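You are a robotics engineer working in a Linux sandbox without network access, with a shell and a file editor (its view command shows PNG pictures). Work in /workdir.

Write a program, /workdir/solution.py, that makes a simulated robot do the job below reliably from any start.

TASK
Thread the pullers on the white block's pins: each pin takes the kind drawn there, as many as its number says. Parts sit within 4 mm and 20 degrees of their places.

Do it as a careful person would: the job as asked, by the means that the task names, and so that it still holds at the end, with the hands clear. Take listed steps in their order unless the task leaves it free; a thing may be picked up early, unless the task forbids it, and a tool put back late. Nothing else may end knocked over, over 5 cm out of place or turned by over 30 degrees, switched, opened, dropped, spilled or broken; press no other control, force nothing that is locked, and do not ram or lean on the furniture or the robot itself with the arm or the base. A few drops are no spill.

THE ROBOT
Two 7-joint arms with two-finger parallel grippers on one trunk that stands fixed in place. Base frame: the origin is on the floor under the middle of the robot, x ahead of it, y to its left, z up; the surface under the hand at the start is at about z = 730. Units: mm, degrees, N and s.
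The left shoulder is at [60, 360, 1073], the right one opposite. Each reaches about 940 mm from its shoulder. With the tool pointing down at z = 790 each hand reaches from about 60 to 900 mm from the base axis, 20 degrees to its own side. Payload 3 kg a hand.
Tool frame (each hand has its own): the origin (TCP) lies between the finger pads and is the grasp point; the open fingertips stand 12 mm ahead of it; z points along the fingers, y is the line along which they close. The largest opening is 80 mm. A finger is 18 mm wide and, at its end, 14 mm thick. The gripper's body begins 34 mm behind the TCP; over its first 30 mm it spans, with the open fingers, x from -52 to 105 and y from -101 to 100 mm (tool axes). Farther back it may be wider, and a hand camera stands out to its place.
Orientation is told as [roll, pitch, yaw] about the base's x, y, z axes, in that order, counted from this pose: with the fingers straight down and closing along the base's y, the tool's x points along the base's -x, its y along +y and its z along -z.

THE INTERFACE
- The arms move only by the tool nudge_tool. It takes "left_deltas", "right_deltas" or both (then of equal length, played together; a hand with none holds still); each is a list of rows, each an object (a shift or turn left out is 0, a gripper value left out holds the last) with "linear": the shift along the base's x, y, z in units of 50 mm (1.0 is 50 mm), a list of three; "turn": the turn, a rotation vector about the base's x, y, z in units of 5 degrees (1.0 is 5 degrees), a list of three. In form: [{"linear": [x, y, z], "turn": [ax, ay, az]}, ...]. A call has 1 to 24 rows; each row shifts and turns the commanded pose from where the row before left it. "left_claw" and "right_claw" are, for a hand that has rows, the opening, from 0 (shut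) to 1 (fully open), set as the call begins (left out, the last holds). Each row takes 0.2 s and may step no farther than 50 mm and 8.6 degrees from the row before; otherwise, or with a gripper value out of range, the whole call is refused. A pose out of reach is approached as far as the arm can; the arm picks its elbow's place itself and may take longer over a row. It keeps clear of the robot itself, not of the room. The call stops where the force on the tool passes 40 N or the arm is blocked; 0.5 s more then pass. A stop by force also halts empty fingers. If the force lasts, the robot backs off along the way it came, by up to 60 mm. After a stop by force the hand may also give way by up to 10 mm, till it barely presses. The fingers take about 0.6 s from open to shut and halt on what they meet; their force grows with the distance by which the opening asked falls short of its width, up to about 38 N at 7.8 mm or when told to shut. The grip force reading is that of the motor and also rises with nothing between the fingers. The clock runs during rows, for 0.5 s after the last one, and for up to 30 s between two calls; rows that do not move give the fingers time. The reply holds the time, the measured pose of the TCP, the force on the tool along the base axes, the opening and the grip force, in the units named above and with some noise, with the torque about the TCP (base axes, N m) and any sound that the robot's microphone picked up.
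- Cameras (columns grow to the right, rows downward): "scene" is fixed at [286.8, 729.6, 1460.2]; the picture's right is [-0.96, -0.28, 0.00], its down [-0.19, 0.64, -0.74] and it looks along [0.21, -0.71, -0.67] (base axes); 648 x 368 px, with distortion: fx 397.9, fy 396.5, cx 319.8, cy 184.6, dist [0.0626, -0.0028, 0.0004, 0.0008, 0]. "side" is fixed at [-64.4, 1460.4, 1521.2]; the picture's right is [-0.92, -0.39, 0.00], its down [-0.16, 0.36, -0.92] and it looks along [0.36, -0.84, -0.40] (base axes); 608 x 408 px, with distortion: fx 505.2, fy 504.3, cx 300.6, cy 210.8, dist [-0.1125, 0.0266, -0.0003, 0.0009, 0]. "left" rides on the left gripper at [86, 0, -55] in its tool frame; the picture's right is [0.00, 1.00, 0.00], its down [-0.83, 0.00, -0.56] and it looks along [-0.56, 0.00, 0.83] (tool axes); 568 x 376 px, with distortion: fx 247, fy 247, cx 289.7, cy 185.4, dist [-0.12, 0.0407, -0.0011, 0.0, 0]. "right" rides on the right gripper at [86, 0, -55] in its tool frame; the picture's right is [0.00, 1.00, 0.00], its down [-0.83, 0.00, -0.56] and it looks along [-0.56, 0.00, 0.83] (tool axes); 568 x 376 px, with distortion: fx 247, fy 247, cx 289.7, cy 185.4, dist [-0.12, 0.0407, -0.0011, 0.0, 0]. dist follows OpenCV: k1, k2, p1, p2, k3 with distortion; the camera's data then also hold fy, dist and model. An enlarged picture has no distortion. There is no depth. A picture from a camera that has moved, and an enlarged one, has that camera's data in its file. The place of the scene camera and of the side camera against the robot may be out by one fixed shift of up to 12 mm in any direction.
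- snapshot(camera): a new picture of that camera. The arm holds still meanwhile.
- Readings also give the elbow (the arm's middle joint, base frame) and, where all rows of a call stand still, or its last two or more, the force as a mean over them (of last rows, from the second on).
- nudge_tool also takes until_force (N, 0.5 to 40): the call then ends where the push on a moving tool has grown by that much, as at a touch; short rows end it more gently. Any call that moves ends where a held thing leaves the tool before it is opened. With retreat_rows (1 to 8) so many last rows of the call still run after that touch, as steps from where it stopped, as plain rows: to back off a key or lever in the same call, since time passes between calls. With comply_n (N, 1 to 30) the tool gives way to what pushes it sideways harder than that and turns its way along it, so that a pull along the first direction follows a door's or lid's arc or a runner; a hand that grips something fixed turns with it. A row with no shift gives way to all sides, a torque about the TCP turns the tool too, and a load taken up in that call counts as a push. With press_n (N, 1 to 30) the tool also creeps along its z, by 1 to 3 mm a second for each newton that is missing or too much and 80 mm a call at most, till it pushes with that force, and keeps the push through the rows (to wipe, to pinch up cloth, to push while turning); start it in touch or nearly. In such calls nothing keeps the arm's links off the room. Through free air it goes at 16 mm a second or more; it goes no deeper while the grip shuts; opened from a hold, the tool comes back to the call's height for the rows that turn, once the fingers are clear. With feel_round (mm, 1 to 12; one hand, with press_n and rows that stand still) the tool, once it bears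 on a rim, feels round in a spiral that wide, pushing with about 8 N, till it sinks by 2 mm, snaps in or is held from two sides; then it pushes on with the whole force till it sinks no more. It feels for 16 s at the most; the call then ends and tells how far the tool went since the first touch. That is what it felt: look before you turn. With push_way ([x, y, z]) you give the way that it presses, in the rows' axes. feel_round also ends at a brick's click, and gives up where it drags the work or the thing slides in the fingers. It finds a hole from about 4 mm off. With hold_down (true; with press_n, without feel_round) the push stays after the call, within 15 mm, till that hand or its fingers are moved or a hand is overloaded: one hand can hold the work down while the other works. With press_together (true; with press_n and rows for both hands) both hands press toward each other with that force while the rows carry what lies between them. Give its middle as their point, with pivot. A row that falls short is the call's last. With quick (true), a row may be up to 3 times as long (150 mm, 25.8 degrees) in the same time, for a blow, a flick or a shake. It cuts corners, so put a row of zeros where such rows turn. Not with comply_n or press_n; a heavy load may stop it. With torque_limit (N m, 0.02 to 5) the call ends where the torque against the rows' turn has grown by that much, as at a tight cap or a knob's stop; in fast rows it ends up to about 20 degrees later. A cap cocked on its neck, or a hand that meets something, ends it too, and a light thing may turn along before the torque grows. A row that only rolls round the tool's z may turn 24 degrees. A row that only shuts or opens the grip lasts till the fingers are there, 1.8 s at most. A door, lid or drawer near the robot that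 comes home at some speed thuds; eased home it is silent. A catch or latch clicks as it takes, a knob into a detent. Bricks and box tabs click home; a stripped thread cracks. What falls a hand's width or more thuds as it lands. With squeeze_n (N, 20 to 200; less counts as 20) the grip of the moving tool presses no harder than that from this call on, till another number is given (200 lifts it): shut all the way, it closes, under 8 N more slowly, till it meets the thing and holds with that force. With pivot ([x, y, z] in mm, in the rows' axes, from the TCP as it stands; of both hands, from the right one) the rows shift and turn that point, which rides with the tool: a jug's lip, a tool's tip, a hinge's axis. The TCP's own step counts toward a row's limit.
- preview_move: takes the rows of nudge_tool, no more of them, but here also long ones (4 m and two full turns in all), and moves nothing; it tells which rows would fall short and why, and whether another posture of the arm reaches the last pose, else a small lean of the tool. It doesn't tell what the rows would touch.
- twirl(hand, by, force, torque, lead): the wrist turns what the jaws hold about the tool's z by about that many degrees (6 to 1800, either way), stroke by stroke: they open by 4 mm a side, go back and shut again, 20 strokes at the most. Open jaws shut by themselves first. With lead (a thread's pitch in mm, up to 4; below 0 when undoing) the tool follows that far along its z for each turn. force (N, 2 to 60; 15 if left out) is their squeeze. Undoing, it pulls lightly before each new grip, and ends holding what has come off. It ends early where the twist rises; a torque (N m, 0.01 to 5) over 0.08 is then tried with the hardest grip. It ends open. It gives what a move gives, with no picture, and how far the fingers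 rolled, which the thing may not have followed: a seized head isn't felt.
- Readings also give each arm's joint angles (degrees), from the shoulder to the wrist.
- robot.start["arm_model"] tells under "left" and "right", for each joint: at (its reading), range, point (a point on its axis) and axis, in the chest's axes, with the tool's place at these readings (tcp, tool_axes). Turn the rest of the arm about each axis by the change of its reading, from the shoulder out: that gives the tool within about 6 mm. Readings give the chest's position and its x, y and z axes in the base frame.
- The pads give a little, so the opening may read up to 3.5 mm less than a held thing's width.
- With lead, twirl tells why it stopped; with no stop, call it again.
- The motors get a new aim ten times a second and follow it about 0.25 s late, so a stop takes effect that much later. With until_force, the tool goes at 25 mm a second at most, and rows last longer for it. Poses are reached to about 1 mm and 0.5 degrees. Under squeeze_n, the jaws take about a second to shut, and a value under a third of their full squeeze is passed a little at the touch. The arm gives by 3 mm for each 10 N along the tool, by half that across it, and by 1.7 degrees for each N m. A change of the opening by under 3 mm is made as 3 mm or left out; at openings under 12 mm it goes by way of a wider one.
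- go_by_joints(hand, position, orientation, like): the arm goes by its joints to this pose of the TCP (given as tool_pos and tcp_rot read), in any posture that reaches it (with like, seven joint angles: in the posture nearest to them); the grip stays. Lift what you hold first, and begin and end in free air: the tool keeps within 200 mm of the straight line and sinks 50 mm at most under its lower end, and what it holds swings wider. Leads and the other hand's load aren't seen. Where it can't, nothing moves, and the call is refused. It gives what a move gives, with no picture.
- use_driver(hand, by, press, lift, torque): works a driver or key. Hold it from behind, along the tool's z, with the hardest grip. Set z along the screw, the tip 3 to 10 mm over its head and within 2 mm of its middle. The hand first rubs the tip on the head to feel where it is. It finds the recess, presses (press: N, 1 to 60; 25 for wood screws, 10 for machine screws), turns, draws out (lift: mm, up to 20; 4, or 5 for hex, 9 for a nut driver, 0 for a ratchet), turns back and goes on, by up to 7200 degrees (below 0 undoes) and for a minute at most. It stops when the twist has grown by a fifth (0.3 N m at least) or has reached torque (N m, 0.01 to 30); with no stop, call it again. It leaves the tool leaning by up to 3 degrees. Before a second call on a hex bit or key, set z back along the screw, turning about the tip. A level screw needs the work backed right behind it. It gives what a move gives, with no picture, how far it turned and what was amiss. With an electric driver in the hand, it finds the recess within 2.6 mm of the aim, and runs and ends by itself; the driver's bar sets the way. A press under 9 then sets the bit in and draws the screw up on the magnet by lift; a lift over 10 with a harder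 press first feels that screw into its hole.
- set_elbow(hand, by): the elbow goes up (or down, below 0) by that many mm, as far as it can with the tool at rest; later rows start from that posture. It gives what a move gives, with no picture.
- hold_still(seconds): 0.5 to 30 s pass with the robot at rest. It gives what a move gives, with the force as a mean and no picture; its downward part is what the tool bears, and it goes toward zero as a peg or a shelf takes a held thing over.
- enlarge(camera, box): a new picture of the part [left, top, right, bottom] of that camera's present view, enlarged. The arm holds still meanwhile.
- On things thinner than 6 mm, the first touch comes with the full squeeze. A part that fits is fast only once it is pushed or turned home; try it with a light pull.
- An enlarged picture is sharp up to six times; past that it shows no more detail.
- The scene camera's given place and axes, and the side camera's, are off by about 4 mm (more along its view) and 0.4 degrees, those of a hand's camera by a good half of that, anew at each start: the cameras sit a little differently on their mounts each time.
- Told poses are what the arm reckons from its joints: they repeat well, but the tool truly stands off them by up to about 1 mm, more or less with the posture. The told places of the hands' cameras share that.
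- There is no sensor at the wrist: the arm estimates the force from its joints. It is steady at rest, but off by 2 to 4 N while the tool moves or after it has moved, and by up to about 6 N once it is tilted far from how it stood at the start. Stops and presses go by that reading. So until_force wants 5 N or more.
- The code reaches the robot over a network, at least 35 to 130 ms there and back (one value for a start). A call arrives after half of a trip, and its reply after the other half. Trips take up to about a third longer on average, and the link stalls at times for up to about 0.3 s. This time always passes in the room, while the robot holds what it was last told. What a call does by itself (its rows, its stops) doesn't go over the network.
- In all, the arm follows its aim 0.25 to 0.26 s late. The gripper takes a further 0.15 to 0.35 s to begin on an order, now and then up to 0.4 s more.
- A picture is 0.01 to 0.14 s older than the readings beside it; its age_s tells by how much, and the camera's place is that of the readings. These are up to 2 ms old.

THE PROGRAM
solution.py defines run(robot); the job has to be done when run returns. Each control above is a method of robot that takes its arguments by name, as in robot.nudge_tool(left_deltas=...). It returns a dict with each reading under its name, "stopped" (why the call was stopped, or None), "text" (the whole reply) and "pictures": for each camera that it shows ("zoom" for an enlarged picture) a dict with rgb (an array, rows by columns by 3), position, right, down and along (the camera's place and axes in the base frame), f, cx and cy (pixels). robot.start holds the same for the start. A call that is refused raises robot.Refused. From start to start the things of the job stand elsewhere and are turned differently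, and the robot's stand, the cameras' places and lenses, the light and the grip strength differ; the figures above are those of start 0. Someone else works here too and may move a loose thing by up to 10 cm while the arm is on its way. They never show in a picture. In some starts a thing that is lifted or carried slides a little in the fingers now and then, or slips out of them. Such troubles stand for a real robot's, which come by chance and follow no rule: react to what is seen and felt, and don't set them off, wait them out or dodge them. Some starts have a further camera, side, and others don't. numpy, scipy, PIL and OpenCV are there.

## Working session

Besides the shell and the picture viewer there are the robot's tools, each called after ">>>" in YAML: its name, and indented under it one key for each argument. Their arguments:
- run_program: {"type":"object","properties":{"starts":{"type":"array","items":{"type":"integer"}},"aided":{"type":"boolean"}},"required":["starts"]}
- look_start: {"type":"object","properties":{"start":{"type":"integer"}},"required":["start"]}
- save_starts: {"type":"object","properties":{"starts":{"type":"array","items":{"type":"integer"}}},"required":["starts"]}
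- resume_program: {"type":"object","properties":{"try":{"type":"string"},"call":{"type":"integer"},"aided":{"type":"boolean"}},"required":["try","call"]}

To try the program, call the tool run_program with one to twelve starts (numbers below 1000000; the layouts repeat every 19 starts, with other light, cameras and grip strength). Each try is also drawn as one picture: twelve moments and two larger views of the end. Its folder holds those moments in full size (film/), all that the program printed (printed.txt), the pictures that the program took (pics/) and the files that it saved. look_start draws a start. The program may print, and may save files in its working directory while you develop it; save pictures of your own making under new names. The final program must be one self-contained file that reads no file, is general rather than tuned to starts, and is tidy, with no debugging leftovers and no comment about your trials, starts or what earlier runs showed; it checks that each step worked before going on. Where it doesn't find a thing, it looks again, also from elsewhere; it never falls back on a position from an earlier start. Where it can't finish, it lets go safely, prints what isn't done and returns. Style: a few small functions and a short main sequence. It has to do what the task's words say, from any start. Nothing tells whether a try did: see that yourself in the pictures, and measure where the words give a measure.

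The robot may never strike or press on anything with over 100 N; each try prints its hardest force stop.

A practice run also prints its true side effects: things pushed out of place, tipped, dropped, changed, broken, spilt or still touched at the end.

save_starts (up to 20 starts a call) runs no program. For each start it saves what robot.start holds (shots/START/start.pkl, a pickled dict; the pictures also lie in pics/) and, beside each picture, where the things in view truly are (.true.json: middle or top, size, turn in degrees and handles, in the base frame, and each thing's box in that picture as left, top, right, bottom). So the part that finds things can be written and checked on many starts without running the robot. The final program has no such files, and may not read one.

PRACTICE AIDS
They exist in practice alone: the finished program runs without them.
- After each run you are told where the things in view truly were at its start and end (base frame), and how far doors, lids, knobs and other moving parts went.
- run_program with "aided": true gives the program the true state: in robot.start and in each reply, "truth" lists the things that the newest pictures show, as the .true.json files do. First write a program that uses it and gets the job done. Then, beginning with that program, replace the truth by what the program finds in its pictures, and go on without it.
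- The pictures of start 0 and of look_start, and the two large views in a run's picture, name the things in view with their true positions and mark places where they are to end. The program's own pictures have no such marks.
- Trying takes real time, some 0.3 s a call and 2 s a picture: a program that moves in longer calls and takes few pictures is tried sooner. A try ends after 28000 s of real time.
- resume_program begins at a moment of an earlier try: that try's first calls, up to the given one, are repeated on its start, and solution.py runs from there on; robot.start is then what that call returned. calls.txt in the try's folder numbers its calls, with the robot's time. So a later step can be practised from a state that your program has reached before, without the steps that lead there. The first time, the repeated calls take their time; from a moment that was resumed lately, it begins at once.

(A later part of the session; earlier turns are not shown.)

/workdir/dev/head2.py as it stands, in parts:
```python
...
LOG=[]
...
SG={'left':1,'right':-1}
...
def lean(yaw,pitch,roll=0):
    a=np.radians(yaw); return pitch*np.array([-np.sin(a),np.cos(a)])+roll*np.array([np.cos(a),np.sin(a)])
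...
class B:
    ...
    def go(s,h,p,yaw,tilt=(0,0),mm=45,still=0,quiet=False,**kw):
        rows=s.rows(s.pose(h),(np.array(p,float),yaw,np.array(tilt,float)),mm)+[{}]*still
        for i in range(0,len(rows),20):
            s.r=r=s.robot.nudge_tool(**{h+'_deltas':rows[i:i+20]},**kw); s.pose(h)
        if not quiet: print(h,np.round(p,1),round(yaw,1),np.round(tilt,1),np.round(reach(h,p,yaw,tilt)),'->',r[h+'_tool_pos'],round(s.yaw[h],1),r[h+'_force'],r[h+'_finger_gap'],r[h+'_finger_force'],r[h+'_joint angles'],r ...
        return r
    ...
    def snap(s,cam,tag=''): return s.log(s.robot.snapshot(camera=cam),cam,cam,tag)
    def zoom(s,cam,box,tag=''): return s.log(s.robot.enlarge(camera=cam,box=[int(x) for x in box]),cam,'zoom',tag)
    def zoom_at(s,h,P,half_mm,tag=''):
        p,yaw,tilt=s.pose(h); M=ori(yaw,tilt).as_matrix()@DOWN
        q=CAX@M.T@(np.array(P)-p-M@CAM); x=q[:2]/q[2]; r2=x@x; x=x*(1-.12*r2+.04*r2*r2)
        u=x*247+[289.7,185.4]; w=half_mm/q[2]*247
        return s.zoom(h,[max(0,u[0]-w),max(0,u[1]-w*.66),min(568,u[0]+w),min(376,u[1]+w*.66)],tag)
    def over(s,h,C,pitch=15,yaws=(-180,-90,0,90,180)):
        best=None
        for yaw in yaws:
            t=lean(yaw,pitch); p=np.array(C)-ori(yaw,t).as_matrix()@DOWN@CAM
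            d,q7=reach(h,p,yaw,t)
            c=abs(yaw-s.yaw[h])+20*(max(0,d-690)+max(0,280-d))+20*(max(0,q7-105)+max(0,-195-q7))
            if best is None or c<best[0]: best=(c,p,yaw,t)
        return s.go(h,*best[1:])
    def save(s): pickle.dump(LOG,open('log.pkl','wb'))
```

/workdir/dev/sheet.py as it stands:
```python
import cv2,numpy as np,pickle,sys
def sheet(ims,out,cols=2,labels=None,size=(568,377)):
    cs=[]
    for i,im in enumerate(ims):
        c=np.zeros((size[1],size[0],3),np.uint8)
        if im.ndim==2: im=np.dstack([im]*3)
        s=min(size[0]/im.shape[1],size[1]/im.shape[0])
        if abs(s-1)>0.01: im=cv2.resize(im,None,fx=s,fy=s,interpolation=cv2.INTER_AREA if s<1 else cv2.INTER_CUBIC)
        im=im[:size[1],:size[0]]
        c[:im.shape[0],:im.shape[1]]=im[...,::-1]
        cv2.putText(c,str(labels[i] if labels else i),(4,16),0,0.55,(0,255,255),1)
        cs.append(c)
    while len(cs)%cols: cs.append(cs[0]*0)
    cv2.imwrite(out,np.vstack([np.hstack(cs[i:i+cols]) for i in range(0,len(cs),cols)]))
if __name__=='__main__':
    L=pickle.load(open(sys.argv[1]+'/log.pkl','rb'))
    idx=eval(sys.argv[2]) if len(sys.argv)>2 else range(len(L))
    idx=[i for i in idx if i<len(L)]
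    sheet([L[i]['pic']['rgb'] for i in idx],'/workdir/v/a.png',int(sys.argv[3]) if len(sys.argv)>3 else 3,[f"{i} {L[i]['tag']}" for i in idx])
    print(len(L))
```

>>> run_program:
  starts: [9]
  aided: true

```text
start 9: the program ran to its end; ended at 37 s after 35 calls; force stops 0; side effects: none; picture: runs/004_start9/film.png
truly, at the start (base frame, mm): ribbed bag puller middle [791.0, 96.0, 745.0], turned 153.0 degrees; ribbed bag puller middle [523.0, 156.0, 745.0], turned 116.0 degrees; ribbed bag puller middle [524.0, -443.0, 745.0], turned -132.0 degrees; ribbed bag puller middle [554.0, 312.0, 738.0], turned 139.0 degrees; ribbed bag puller middle [519.0, -385.0, 745.0], turned 116.0 degrees; ribbed bag puller middle [729.0, -462.0, 745.0], turned -53.0 degrees; ribbed bag puller middle [789.0, 150.0, 745.0], turned -157.0 degrees; ribbed bag puller middle [840.0, -335.0, 732.0], turned -120.0 degrees; teardrop bag puller middle [502.0, -57.0, 741.0], turned -121.0 degrees; teardrop bag puller middle [584.0, -400.0, 745.0], turned 84.0 degrees; teardrop bag puller middle [849.0, -456.0, 732.0], turned -15.0 degrees; teardrop bag puller middle [472.0, 261.0, 732.0], turned -78.0 degrees; teardrop bag puller middle [475.0, -140.0, 738.0], turned 39.0 degrees; teardrop bag puller middle [515.0, 18.0, 741.0], turned 164.0 degrees; long bag puller middle [777.0, -379.0, 745.0], turned 82.0 degrees; long bag puller middle [582.0, -471.0, 745.0], turned 84.0 degrees
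truly, at the end (base frame, mm): ribbed bag puller middle [791.0, 96.0, 745.0], turned 153.0 degrees; ribbed bag puller middle [523.0, 156.0, 745.0], turned 116.0 degrees; ribbed bag puller middle [524.0, -443.0, 745.0], turned -132.0 degrees; ribbed bag puller middle [554.0, 312.0, 738.0], turned 139.0 degrees; ribbed bag puller middle [519.0, -385.0, 745.0], turned 116.0 degrees; ribbed bag puller middle [729.0, -462.0, 745.0], turned -53.0 degrees; ribbed bag puller middle [789.0, 150.0, 745.0], turned -157.0 degrees; ribbed bag puller middle [840.0, -335.0, 732.0], turned -120.0 degrees; teardrop bag puller middle [502.0, -57.0, 741.0], turned -121.0 degrees; teardrop bag puller middle [584.0, -400.0, 745.0], turned 84.0 degrees; teardrop bag puller middle [849.0, -456.0, 732.0], turned -15.0 degrees; teardrop bag puller middle [472.0, 261.0, 732.0], turned -78.0 degrees; teardrop bag puller middle [475.0, -140.0, 738.0], turned 39.0 degrees; teardrop bag puller middle [515.0, 18.0, 741.0], turned 164.0 degrees; long bag puller middle [777.0, -379.0, 745.0], turned 82.0 degrees; long bag puller middle [582.0, -471.0, 745.0], turned 84.0 degrees
nd 0.0 degrees; another posture of the arm reaches the last pose)', 'pictures': {}}
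{'stopped': None, 'text': 'every row is in reach', 'every row is in reach': '', 'pictures': {}}
left [ 589.8  275.  1034.6] 0 [ 0. 15.] [537.   8.] -> [589.7, 275.3, 1034.8] -0.1 [0.2, 1.2, -0.1] 80.0 0.1 [11.1, 8.7, -3.0, 110.5, 2.9, 75.7, 7.0] None []
left [ 589.8   10.  1034.6] 0 [ 0. 15.] [621.  31.] -> [589.8, 9.1, 1034.0] 0.1 [-0.2, 2.5, 0.6] 80.0 0.2 [25.4, 25.4, 7.2, 87.2, 4.8, 80.5, 31.0] None []
left [ 622.2   10.  1034.6] -180 [  0. -15.] [ 550. -145.] -> [621.5, 9.0, 1034.8] -180.1 [0.6, 1.2, 1.5] 80.0 0.2 [9.2, 17.2, 26.4, 106.8, -22.0, 46.9, -132.8] None []
left [ 792.2   10.  1034.6] -180 [  0. -15.] [ 692. -153.] -> [792.5, 10.3, 1035.1] -180.1 [1.6, -0.5, -0.8] 80.0 0.0 [14.8, 48.9, 21.8, 56.1, -25.4, 65.7, -144.1] None []
left [ 792.2  275.  1034.6] -180 [  0. -15.] [ 615. -173.] -> [792.1, 273.8, 1034.2] -179.9 [1.4, 0.8, 1.4] 80.0 0.1 [-10.9, 29.4, 21.7, 89.4, -16.1, 48.8, -163.9] None []
left [ 622.2  275.  1034.6] -180 [  0. -15.] [ 452. -171.] -> [622.5, 275.3, 1034.1] -179.8 [2.3, 0.9, 1.5] 80.0 0.2 [-17.0, -0.3, 25.9, 129.3, -3.8, 36.2, -168.1] None []
left [ 430  480 1060] -90 [0 0] [ 358. -108.] -> [430.5, 480.1, 1061.1] -89.8 [0.1, 0.1, -1.0] 80.0 0.1 [-34.7, -28.1, 15.8, 147.4, 8.5, 60.4, -114.8] None []
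right [ 589.8 -525.  1034.6] 0 [ 0. 15.] [552. -16.] -> [590.3, -524.9, 1034.3] 0.0 [-0.4, 1.3, -0.5] 80.0 0.1 [-4.6, 11.9, -12.2, 106.7, -1.9, 76.2, -16.1] None []
right [ 589.8 -260.  1034.6] 0 [ 0. 15.] [539.  10.] -> [589.9, -260.7, 1034.9] -0.2 [1.9, -0.7, -0.8] 80.0 0.1 [9.9, 9.1, 0.0, 109.9, 2.4, 75.8, 9.1] None []
right [ 622.2 -260.  1034.6] 180 [ -0. -15.] [ 455. -169.] -> [621.8, -259.7, 1034.9] 180.5 [-0.4, 0.2, -0.9] 80.0 0.0 [5.3, 0.0, 5.3, 128.7, -4.5, 36.8, -166.7] None []
right [ 792.2 -260.  1034.6] 180 [ -0. -15.] [ 617. -172.] -> [792.4, -260.6, 1035.0] 179.7 [-0.7, -0.9, -1.8] 80.0 0.1 [4.2, 28.3, 4.8, 88.5, -5.9, 48.8, -168.3] None []
right [ 792.2 -525.  1034.6] 180 [ -0. -15.] [ 629. -194.] -> [792.4, -524.8, 1033.6] 179.8 [-0.4, 0.1, -0.8] 80.0 0.0 [-15.4, 30.6, 2.7, 85.0, 2.9, 49.9, -194.7] None []
right [ 622.2 -525.  1034.6] 180 [ -0. -15.] [ 471. -198.] -> [621.7, -525.1, 1034.4] 179.9 [1.6, 0.9, 0.4] 80.0 0.0 [-20.1, 2.2, 3.1, 126.1, 6.7, 37.0, -201.7] None []
right [ 430 -480 1060] 90 [0 0] [ 358. -108.] -> [429.7, -479.7, 1060.3] 90.2 [2.2, 0.3, -1.0] 80.0 0.0 [-27.0, -27.6, 8.5, 147.8, 4.7, 59.7, -112.0] None []
```

```bash
cd /workdir; head -4 runs/004_start9/printed.txt; python3 dev/sheet.py runs/004_start9 "range(16)" 3
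```

```text
block 691.0 -125.0
right [ 430 -480 1060] 0 [0 0] [358. -18.] -> [428.7, -480.6, 1060.4] 0.1 [0.6, 1.3, 0.1] 80.0 0.1 [-5.9, -28.0, -11.6, 147.9, -6.1, 59.7, -13.2] None []
{'stopped': None, 'text': 'left hand would fall short: row 1, 2, 3 (row 1: the arm is stretched; short by 204.0 mm and 0.0 degrees; another posture of the arm reaches the last pose)', 'left hand would fall short': 'row 1, 2, 3 (row 1: the arm is stretched; short by 204.0 mm and 0.0 degrees; another posture of the arm reaches the last pose)', 'pictures': {}}
{'stopped': None, 'text': 'every row is in reach', 'every row is in reach': '', 'pictures': {}}
16
```

View /workdir/v/a.png

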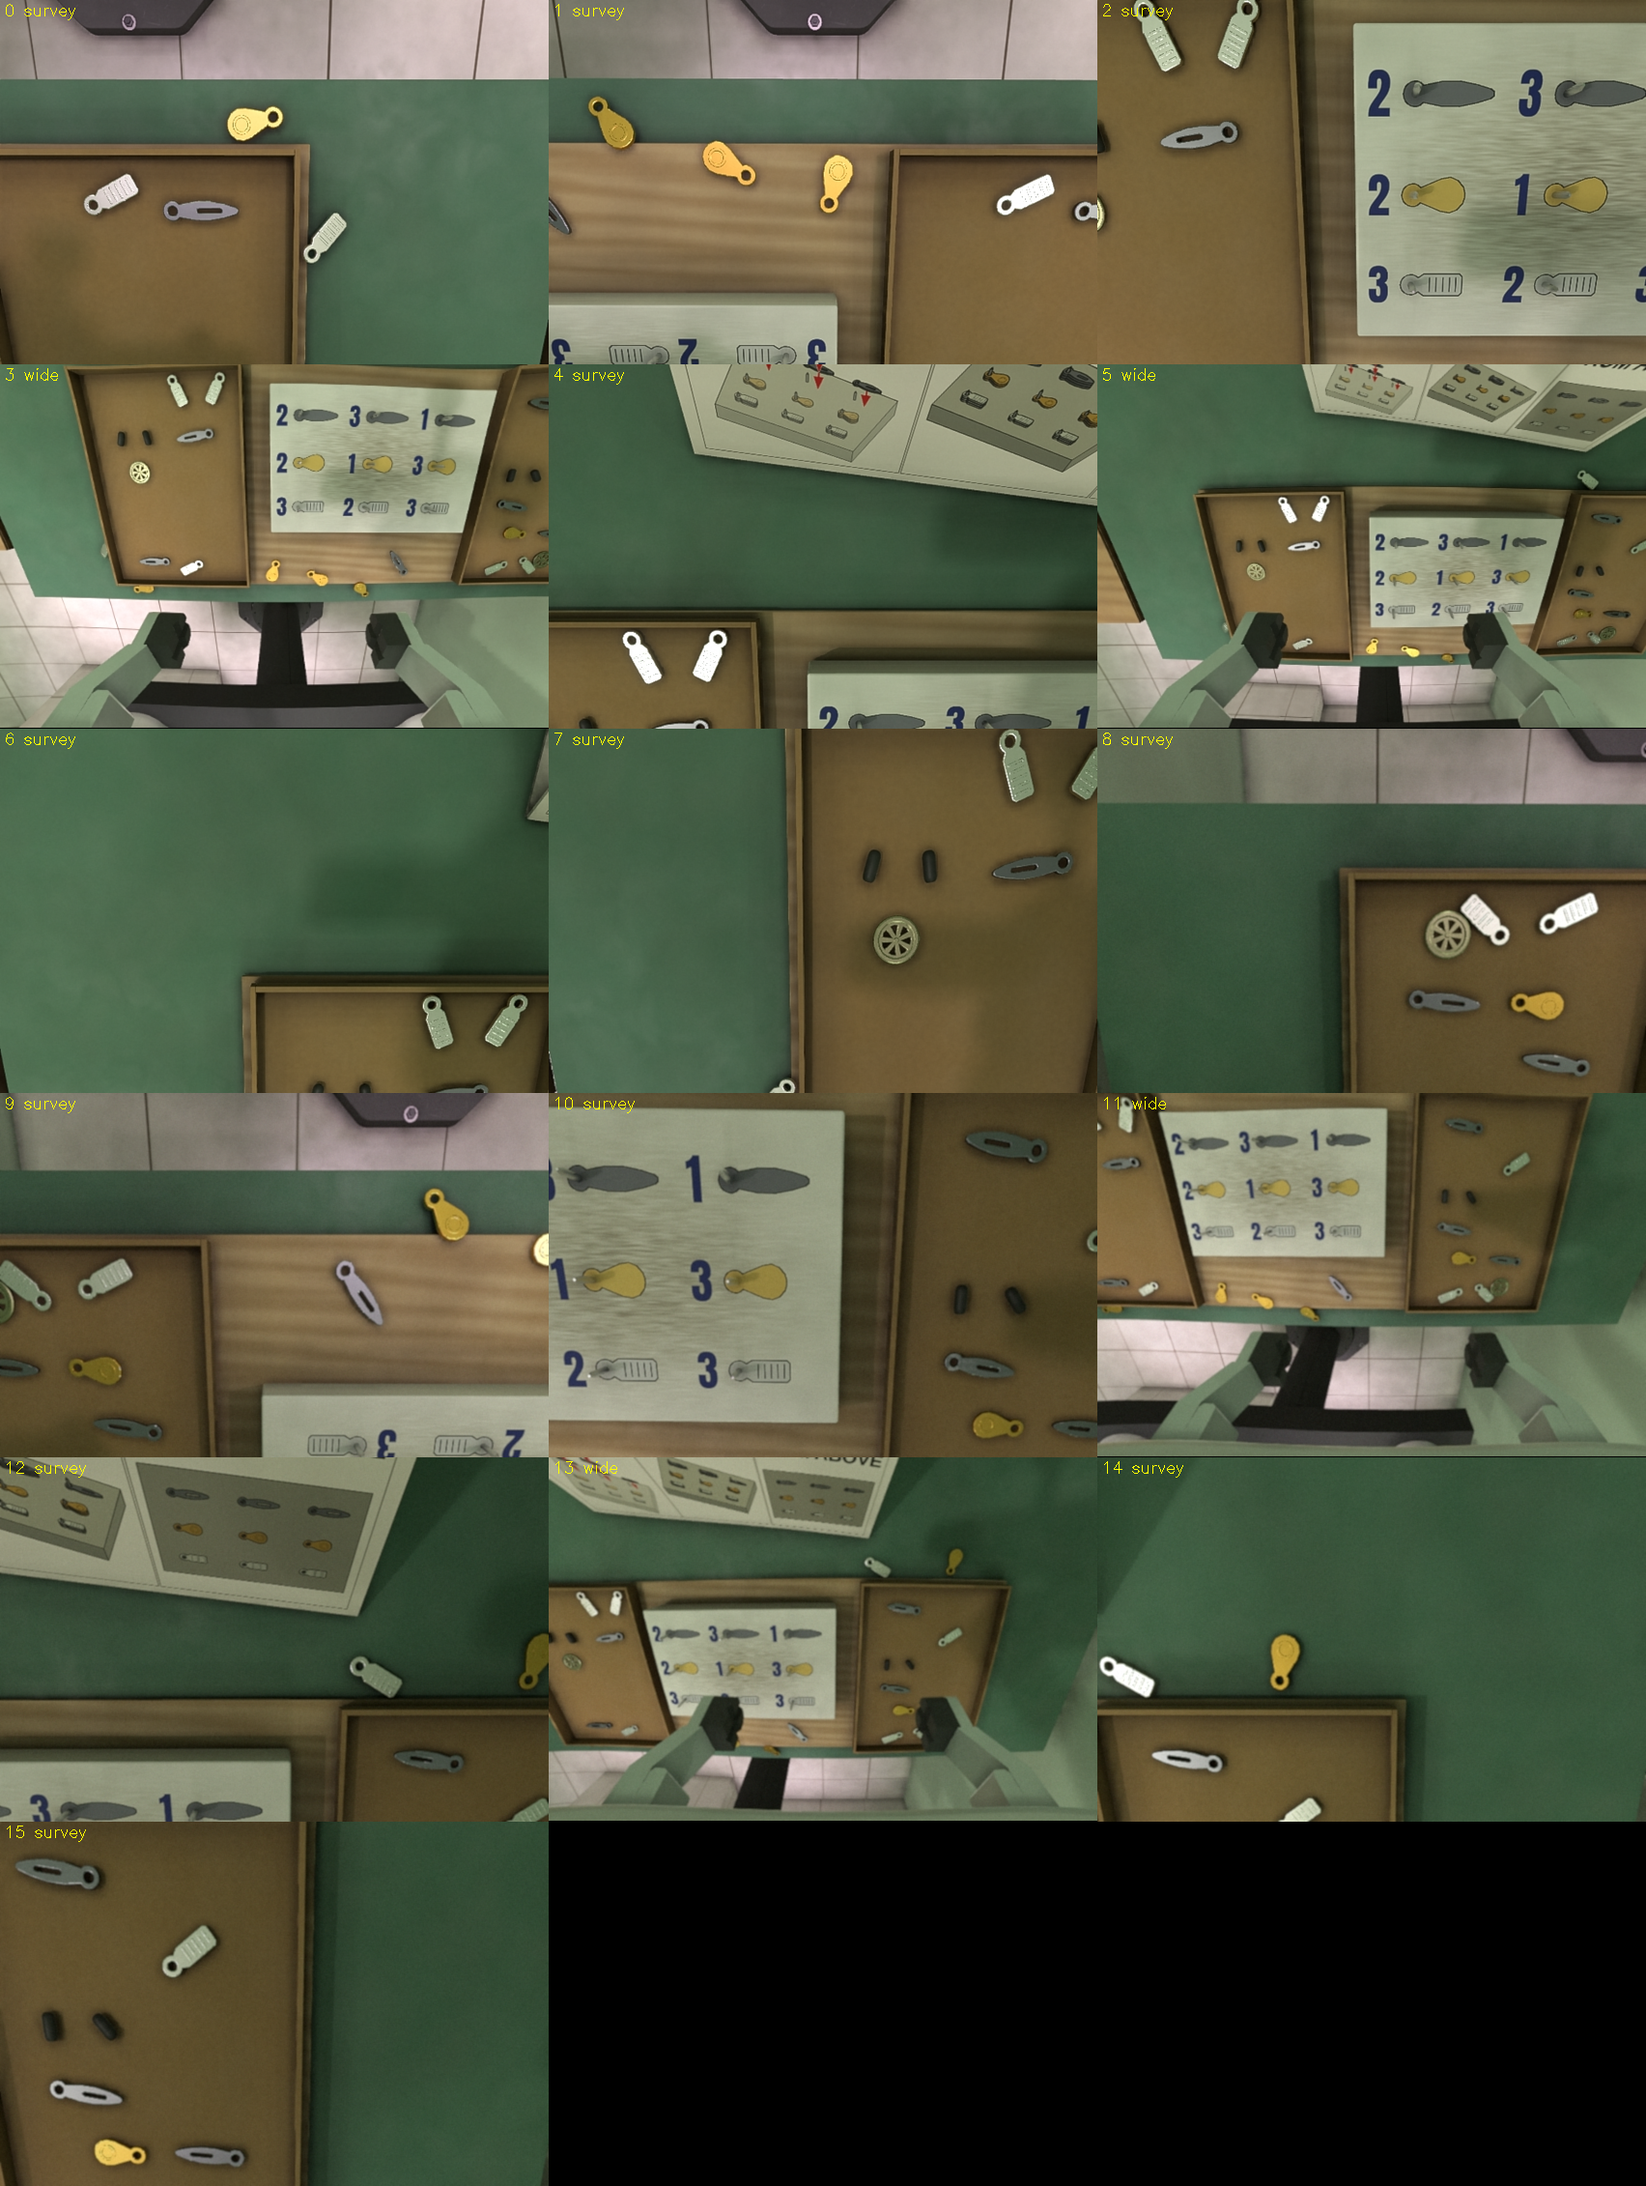

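```bash
cd /workdir; cat dev/head2.py > solution.py; cat >> solution.py <<'EOF'
def run(robot):
    b=B(robot)
    L=[t['centre'] for t in robot.start['truth'] if t['name'][0]=='l' and t['yaw']==82]
    bx,by=L[0][0]-86,L[0][1]+254
    print('block',bx,by)
    LOG.append(dict(tag='start',block=(bx,by),pic=robot.start['pictures']['scene'],truth=robot.start['truth']))
    q=dict(quiet=True)
    b.go('right',[430,-480,1060],0,**q)
    for h in ('left','right'):
        sg=SG[h]
        b.go(h,[560,120*sg,1080],0,(0,8),**q); b.snap(h,'first')
        for dx,dy in [(-170,135),(-170,400),(0,400),(170,400),(170,135),(0,135)]:
            P=np.array([bx+dx,by+sg*dy,735])
            b.over(h,[P[0],P[1],1110],yaws=(0,) if dx<0 else (-180*sg,))
            b.zoom_at(h,P,190,'survey')
            if dy==135 and dx>0: b.snap(h,'wide')
        b.go(h,[bx-40,by+sg*20,880],-180*sg,still=2,**q); b.snap(h,'cal')
        b.go(h,[bx-30,by,880],-90*sg,lean(-90*sg,20),still=2,**q); b.snap(h,'cal')
        b.go(h,[bx+20,by,880],0,still=2,**q); b.snap(h,'cal')
        b.go(h,[bx-29,by+sg*60,835],-90*sg,still=2,**q); b.snap(h,'cal'); b.zoom(h,[140,180,440,376],'fing')
        b.go(h,[bx-29,by+sg*60,835],-90*sg,still=5,**{h+'_claw':0.15},**q); b.zoom(h,[220,225,360,318],'fing')
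        b.go(h,[bx-60,by+sg*60,1000],-90*sg,**{h+'_claw':1},**q)
        b.go(h,[430,480*sg,1060],-90*sg,**q)
    b.save()
EOF
```

```text
(no output)
```

>>> run_program:
  starts: [0,1,2,3,4,5,6,7,8,9]
  aided: true

```text
start 0: the program ran to its end; ended at 76 s after 59 calls; force stops 0; side effects: none; picture: runs/005_start0/film.png
truly, at the start (base frame, mm): ribbed bag puller middle [796.0, 181.0, 732.0], turned 72.0 degrees; ribbed bag puller middle [587.0, 251.0, 745.0], turned -58.0 degrees; ribbed bag puller middle [742.0, -475.0, 745.0], turned -176.0 degrees; ribbed bag puller middle [473.0, 362.0, 732.0], turned 2.0 degrees; ribbed bag puller middle [425.0, -321.0, 732.0], turned -80.0 degrees; ribbed bag puller middle [767.0, -110.0, 741.0], turned 85.0 degrees; ribbed bag puller middle [749.0, 150.0, 745.0], turned -66.0 degrees; ribbed bag puller middle [681.0, -400.0, 745.0], turned -88.0 degrees; teardrop bag puller middle [498.0, -20.0, 741.0], turned -149.0 degrees; teardrop bag puller middle [505.0, -337.0, 745.0], turned -125.0 degrees; teardrop bag puller middle [673.0, -458.0, 745.0], turned -77.0 degrees; teardrop bag puller middle [715.0, 365.0, 738.0], turned 73.0 degrees; teardrop bag puller middle [488.0, 44.0, 741.0], turned -161.0 degrees; teardrop bag puller middle [629.0, 300.0, 745.0], turned -6.0 degrees; long bag puller middle [727.0, -329.0, 745.0], turned 82.0 degrees; long bag puller middle [532.0, -421.0, 745.0], turned 84.0 degrees
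truly, at the end (base frame, mm): ribbed bag puller middle [587.0, 251.0, 745.0], turned -58.0 degrees; ribbed bag puller middle [742.0, -475.0, 745.0], turned -176.0 degrees; ribbed bag puller middle [473.0, 362.0, 732.0], turned 2.0 degrees; ribbed bag puller middle [425.0, -321.0, 732.0], turned -80.0 degrees; ribbed bag puller middle [749.0, 150.0, 745.0], turned -66.0 degrees; ribbed bag puller middle [681.0, -400.0, 745.0], turned -88.0 degrees; teardrop bag puller middle [498.0, -20.0, 741.0], turned -149.0 degrees; teardrop bag puller middle [505.0, -337.0, 745.0], turned -125.0 degrees; teardrop bag puller middle [673.0, -458.0, 745.0], turned -77.0 degrees; teardrop bag puller middle [715.0, 365.0, 738.0], turned 73.0 degrees; teardrop bag puller middle [488.0, 44.0, 741.0], turned -161.0 degrees; teardrop bag puller middle [629.0, 300.0, 745.0], turned -6.0 degrees; long bag puller middle [727.0, -329.0, 745.0], turned 82.0 degrees; long bag puller middle [532.0, -421.0, 745.0], turned 84.0 degrees; long bag puller middle [483.0, 271.0, 745.0], turned 90.0 degrees; long bag puller middle [731.0, 288.0, 745.0], turned 174.0 degrees
block 641.0 -75.0
left [ 539.8   60.  1034.6] 0 [ 0. 15.] [557.  29.] -> [539.9, 59.0, 1035.3] 0.3 [0.3, 0.3, 1.0] 80.0 0.0 [17.1, 12.9, 13.7, 105.6, 4.6, 74.8, 29.4] None []
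left [ 539.8  325.  1034.6] 0 [ 0. 15.] [486.   4.] -> [540.0, 325.3, 1034.7] 0.1 [0.7, -2.1, 1.4] 80.0 0.1 [2.2, -0.3, 1.3, 122.1, 1.7, 73.5, 2.8] None []
left [ 572.2  325.  1034.6] -180 [  0. -15.] [ 400. -176.] -> [572.6, 325.3, 1034.2] -180.3 [0.9, 1.9, 1.6] 80.0 0.1 [11.1, -9.4, -7.2, 139.7, -3.0, 34.9, -174.1] None []
left [ 742.2  325.  1034.6] -180 [  0. -15.] [ 562. -177.] -> [741.4, 325.1, 1034.7] -179.8 [-0.3, 0.5, 0.8] 80.0 0.1 [9.5, 18.1, -7.1, 104.4, 2.2, 42.8, -178.2] None []
left [ 742.2   60.  1034.6] -180 [  0. -15.] [ 627. -154.] -> [743.1, 59.9, 1034.7] -179.7 [1.4, 0.3, 0.5] 80.0 0.2 [28.1, 30.1, -3.9, 85.5, -6.2, 50.9, -151.4] None []
left [ 572.2   60.  1034.6] -180 [  0. -15.] [ 484. -147.] -> [571.6, 59.7, 1035.4] -180.1 [0.6, -0.7, -0.5] 80.0 0.1 [32.8, 4.2, -1.1, 122.8, -12.1, 40.6, -140.0] None []
right [ 539.8 -210.  1034.6] 0 [ 0. 15.] [503.  16.] -> [539.7, -208.3, 1033.8] 0.4 [-1.3, -1.1, -0.9] 80.0 0.1 [6.6, 2.8, 9.6, 118.5, 3.7, 73.0, 14.4] None []
right [ 539.8 -475.  1034.6] 0 [ 0. 15.] [496. -12.] -> [540.0, -475.2, 1035.0] -0.0 [-1.5, -0.6, 0.7] 80.0 0.0 [-7.7, 1.6, -4.7, 119.7, -3.1, 73.7, -11.2] None []
right [ 572.2 -475.  1034.6] 180 [ -0. -15.] [ 412. -194.] -> [572.1, -474.9, 1035.5] 180.2 [-0.8, -0.9, -0.6] 80.0 0.1 [-1.0, -7.7, -12.2, 137.6, 3.6, 35.4, -196.2] None []
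right [ 742.2 -475.  1034.6] 180 [ -0. -15.] [ 571. -190.] -> [742.5, -475.9, 1035.2] 179.6 [-0.8, 0.8, -1.6] 80.0 0.0 [-1.0, 19.9, -10.1, 101.7, 8.6, 44.2, -195.1] None []
right [ 742.2 -210.  1034.6] 180 [ -0. -15.] [ 578. -167.] -> [741.8, -211.2, 1033.4] 179.9 [-0.2, 1.3, -0.8] 80.0 0.1 [16.0, 20.8, -3.5, 100.3, -3.0, 44.4, -165.1] None []
right [ 572.2 -210.  1034.6] 180 [ -0. -15.] [ 421. -162.] -> [572.3, -208.3, 1034.8] 180.0 [-1.1, 0.2, -1.5] 80.0 0.0 [18.4, -5.8, -1.2, 135.5, -7.7, 36.2, -157.1] None []

start 1: the program ran to its end; ended at 86 s after 59 calls; force stops 0; side effects: none; picture: runs/005_start1/film.png
truly, at the start (base frame, mm): ribbed bag puller middle [811.0, 184.0, 732.0], turned 56.0 degrees; ribbed bag puller middle [385.0, -58.0, 741.0], turned -44.0 degrees; ribbed bag puller middle [537.0, -497.0, 745.0], turned 91.0 degrees; ribbed bag puller middle [455.0, 130.0, 745.0], turned 128.0 degrees; ribbed bag puller middle [432.0, -362.0, 745.0], turned 144.0 degrees; ribbed bag puller middle [664.0, -294.0, 741.0], turned 175.0 degrees; ribbed bag puller middle [737.0, 179.0, 732.0], turned -162.0 degrees; ribbed bag puller middle [663.0, -200.0, 741.0], turned 110.0 degrees; teardrop bag puller middle [374.0, 78.0, 745.0], turned 4.0 degrees; teardrop bag puller middle [367.0, -514.0, 745.0], turned 161.0 degrees; teardrop bag puller middle [708.0, -376.0, 732.0], turned 150.0 degrees; teardrop bag puller middle [527.0, 167.0, 745.0], turned 131.0 degrees; teardrop bag puller middle [455.0, 312.0, 732.0], turned 1.0 degrees; teardrop bag puller middle [396.0, -177.0, 741.0], turned -110.0 degrees; long bag puller middle [627.0, -379.0, 745.0], turned 82.0 degrees; long bag puller middle [432.0, -471.0, 745.0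], turned 84.0 degrees
truly, at the end (base frame, mm): ribbed bag puller middle [811.0, 184.0, 732.0], turned 56.0 degrees; ribbed bag puller middle [385.0, -58.0, 741.0], turned -44.0 degrees; ribbed bag puller middle [537.0, -497.0, 745.0], turned 91.0 degrees; ribbed bag puller middle [455.0, 130.0, 745.0], turned 128.0 degrees; ribbed bag puller middle [432.0, -362.0, 745.0], turned 144.0 degrees; ribbed bag puller middle [664.0, -294.0, 741.0], turned 175.0 degrees; ribbed bag puller middle [737.0, 179.0, 732.0], turned -162.0 degrees; ribbed bag puller middle [663.0, -200.0, 741.0], turned 110.0 degrees; teardrop bag puller middle [374.0, 78.0, 745.0], turned 4.0 degrees; teardrop bag puller middle [367.0, -514.0, 745.0], turned 161.0 degrees; teardrop bag puller middle [708.0, -376.0, 732.0], turned 150.0 degrees; teardrop bag puller middle [527.0, 167.0, 745.0], turned 131.0 degrees; teardrop bag puller middle [455.0, 312.0, 732.0], turned 1.0 degrees; teardrop bag puller middle [396.0, -177.0, 741.0], turned -110.0 degrees; long bag puller middle [627.0, -379.0, 745.0], turned 82.0 degrees; long bag puller middle [432.0, -471.0, 745.0], turned 84.0 degrees
block 541.0 -125.0
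left [ 439.8   10.  1034.6] 0 [ 0. 15.] [504.  39.] -> [441.0, 9.7, 1034.0] 0.0 [-0.1, 1.5, -0.6] 79.9 0.1 [17.7, 3.8, 22.1, 118.1, 8.7, 70.2, 36.1] None []
left [ 439.8  275.  1034.6] 0 [ 0. 15.] [401.  11.] -> [440.2, 273.9, 1033.8] 0.0 [-0.2, 0.1, 0.4] 79.9 0.1 [4.7, -16.2, 6.4, 139.6, 4.9, 71.4, 8.5] None []
left [ 472.2  275.  1034.6] -180 [  0. -15.] [ 316. -167.] -> [471.4, 274.4, 1033.8] -180.2 [0.8, 2.7, 0.2] 79.9 0.1 [29.5, -27.3, -17.9, 155.2, -18.4, 37.6, -154.5] None []
left [ 642.2  275.  1034.6] -180 [  0. -15.] [ 471. -171.] -> [642.4, 275.3, 1034.8] -179.6 [-0.8, 0.6, -0.3] 79.9 0.0 [33.5, 3.2, -25.0, 125.2, -1.2, 37.3, -170.1] None []
left [ 642.2   10.  1034.6] -180 [  0. -15.] [ 566. -146.] -> [642.6, 11.0, 1035.3] -180.0 [1.2, 0.0, -0.8] 79.9 0.0 [43.8, 18.6, -12.7, 103.3, -5.3, 45.8, -144.5] None []
left [ 472.2   10.  1034.6] -180 [  0. -15.] [ 439. -136.] -> [472.2, 8.6, 1034.4] -180.0 [1.3, 2.0, -0.2] 79.9 0.2 [50.4, -3.3, -7.8, 131.5, -16.2, 41.9, -126.3] None []
right [ 439.8 -260.  1034.6] 0 [ 0. 15.] [404.  13.] -> [439.5, -258.2, 1034.5] 0.1 [0.5, -0.6, -0.1] 79.9 0.1 [5.7, -15.9, 7.5, 139.2, 5.3, 71.3, 10.2] None []
right [ 439.8 -525.  1034.6] 0 [ 0. 15.] [420. -21.] -> [439.5, -525.1, 1034.2] -0.3 [0.7, 1.1, 0.0] 79.9 0.1 [-9.5, -12.4, -11.3, 135.7, -7.9, 71.1, -16.4] None []
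right [ 472.2 -525.  1034.6] 180 [ -0. -15.] [ 340. -205.] -> [472.7, -524.4, 1034.3] 180.2 [1.4, 1.2, -1.1] 79.9 0.0 [16.2, -27.2, -40.2, 150.7, -19.1, 38.0, -189.2] None []
right [ 642.2 -525.  1034.6] 180 [ -0. -15.] [ 489. -197.] -> [640.9, -526.8, 1034.2] 180.0 [1.4, 0.7, 0.1] 79.9 0.0 [31.2, 8.4, -49.0, 121.4, 17.1, 39.7, -208.6] None []
right [ 642.2 -260.  1034.6] 180 [ -0. -15.] [ 474. -169.] -> [642.6, -259.7, 1034.9] 179.8 [0.6, -0.1, -0.9] 79.9 0.1 [45.4, 3.9, -35.4, 124.8, -1.0, 37.2, -168.7] None []
right [ 472.2 -260.  1034.6] 180 [ -0. -15.] [ 319. -164.] -> [473.4, -259.3, 1035.2] 180.4 [-0.1, -0.1, 0.1] 79.9 0.0 [42.6, -28.2, -29.0, 153.5, -27.0, 40.0, -146.3] None []

start 2: the program ran to its end; ended at 80 s after 59 calls; force stops 0; side effects: none; picture: runs/005_start2/film.png
truly, at the start (base frame, mm): ribbed bag puller middle [872.0, 244.0, 732.0], turned 147.0 degrees; ribbed bag puller middle [450.0, 8.0, 741.0], turned -72.0 degrees; ribbed bag puller middle [466.0, -412.0, 745.0], turned -33.0 degrees; ribbed bag puller middle [539.0, 364.0, 745.0], turned -138.0 degrees; ribbed bag puller middle [596.0, -402.0, 745.0], turned 93.0 degrees; ribbed bag puller middle [741.0, -385.0, 745.0], turned 169.0 degrees; ribbed bag puller middle [782.0, 123.0, 739.0], turned 18.0 degrees; ribbed bag puller middle [685.0, -316.0, 745.0], turned 91.0 degrees; teardrop bag puller middle [426.0, -89.0, 736.0], turned -77.0 degrees; teardrop bag puller middle [462.0, -143.0, 741.0], turned 11.0 degrees; teardrop bag puller middle [678.0, -371.0, 745.0], turned -97.0 degrees; teardrop bag puller middle [535.0, 217.0, 745.0], turned 95.0 degrees; teardrop bag puller middle [649.0, 416.0, 737.0], turned -69.0 degrees; teardrop bag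 puller middle [494.0, 74.0, 741.0], turned -32.0 degrees; long bag puller middle [727.0, -279.0, 745.0], turned 82.0 degrees; long bag puller middle [532.0, -371.0, 745.0], turned 84.0 degrees
truly, at the end (base frame, mm): ribbed bag puller middle [872.0, 244.0, 732.0], turned 147.0 degrees; ribbed bag puller middle [450.0, 8.0, 741.0], turned -72.0 degrees; ribbed bag puller middle [466.0, -412.0, 745.0], turned -33.0 degrees; ribbed bag puller middle [539.0, 364.0, 745.0], turned -138.0 degrees; ribbed bag puller middle [596.0, -402.0, 745.0], turned 93.0 degrees; ribbed bag puller middle [741.0, -385.0, 745.0], turned 169.0 degrees; ribbed bag puller middle [782.0, 123.0, 739.0], turned 18.0 degrees; ribbed bag puller middle [685.0, -316.0, 745.0], turned 91.0 degrees; teardrop bag puller middle [426.0, -89.0, 736.0], turned -77.0 degrees; teardrop bag puller middle [462.0, -143.0, 741.0], turned 11.0 degrees; teardrop bag puller middle [678.0, -371.0, 745.0], turned -97.0 degrees; teardrop bag puller middle [535.0, 217.0, 745.0], turned 95.0 degrees; teardrop bag puller middle [649.0, 416.0, 737.0], turned -69.0 degrees; teardrop bag puller middle [494.0, 74.0, 741.0], turned -32.0 degrees; long bag puller middle [727.0, -279.0, 745.0], turned 82.0 degrees; long bag puller middle [532.0, -371.0, 745.0], turned 84.0 degrees
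block 641.0 -25.0
left [ 539.8  110.  1034.6] 0 [ 0. 15.] [535.  25.] -> [539.6, 109.2, 1035.4] 0.1 [1.5, 2.1, 3.7] 79.9 0.1 [12.1, 8.7, 14.0, 111.2, 4.8, 73.7, 24.4] None []
left [ 539.8  375.  1034.6] 0 [ 0. 15.] [485.  -2.] -> [539.6, 376.2, 1034.3] -0.2 [0.2, 1.1, 1.6] 79.9 0.0 [-2.4, -0.5, 0.5, 122.4, -0.2, 73.3, -1.9] None []
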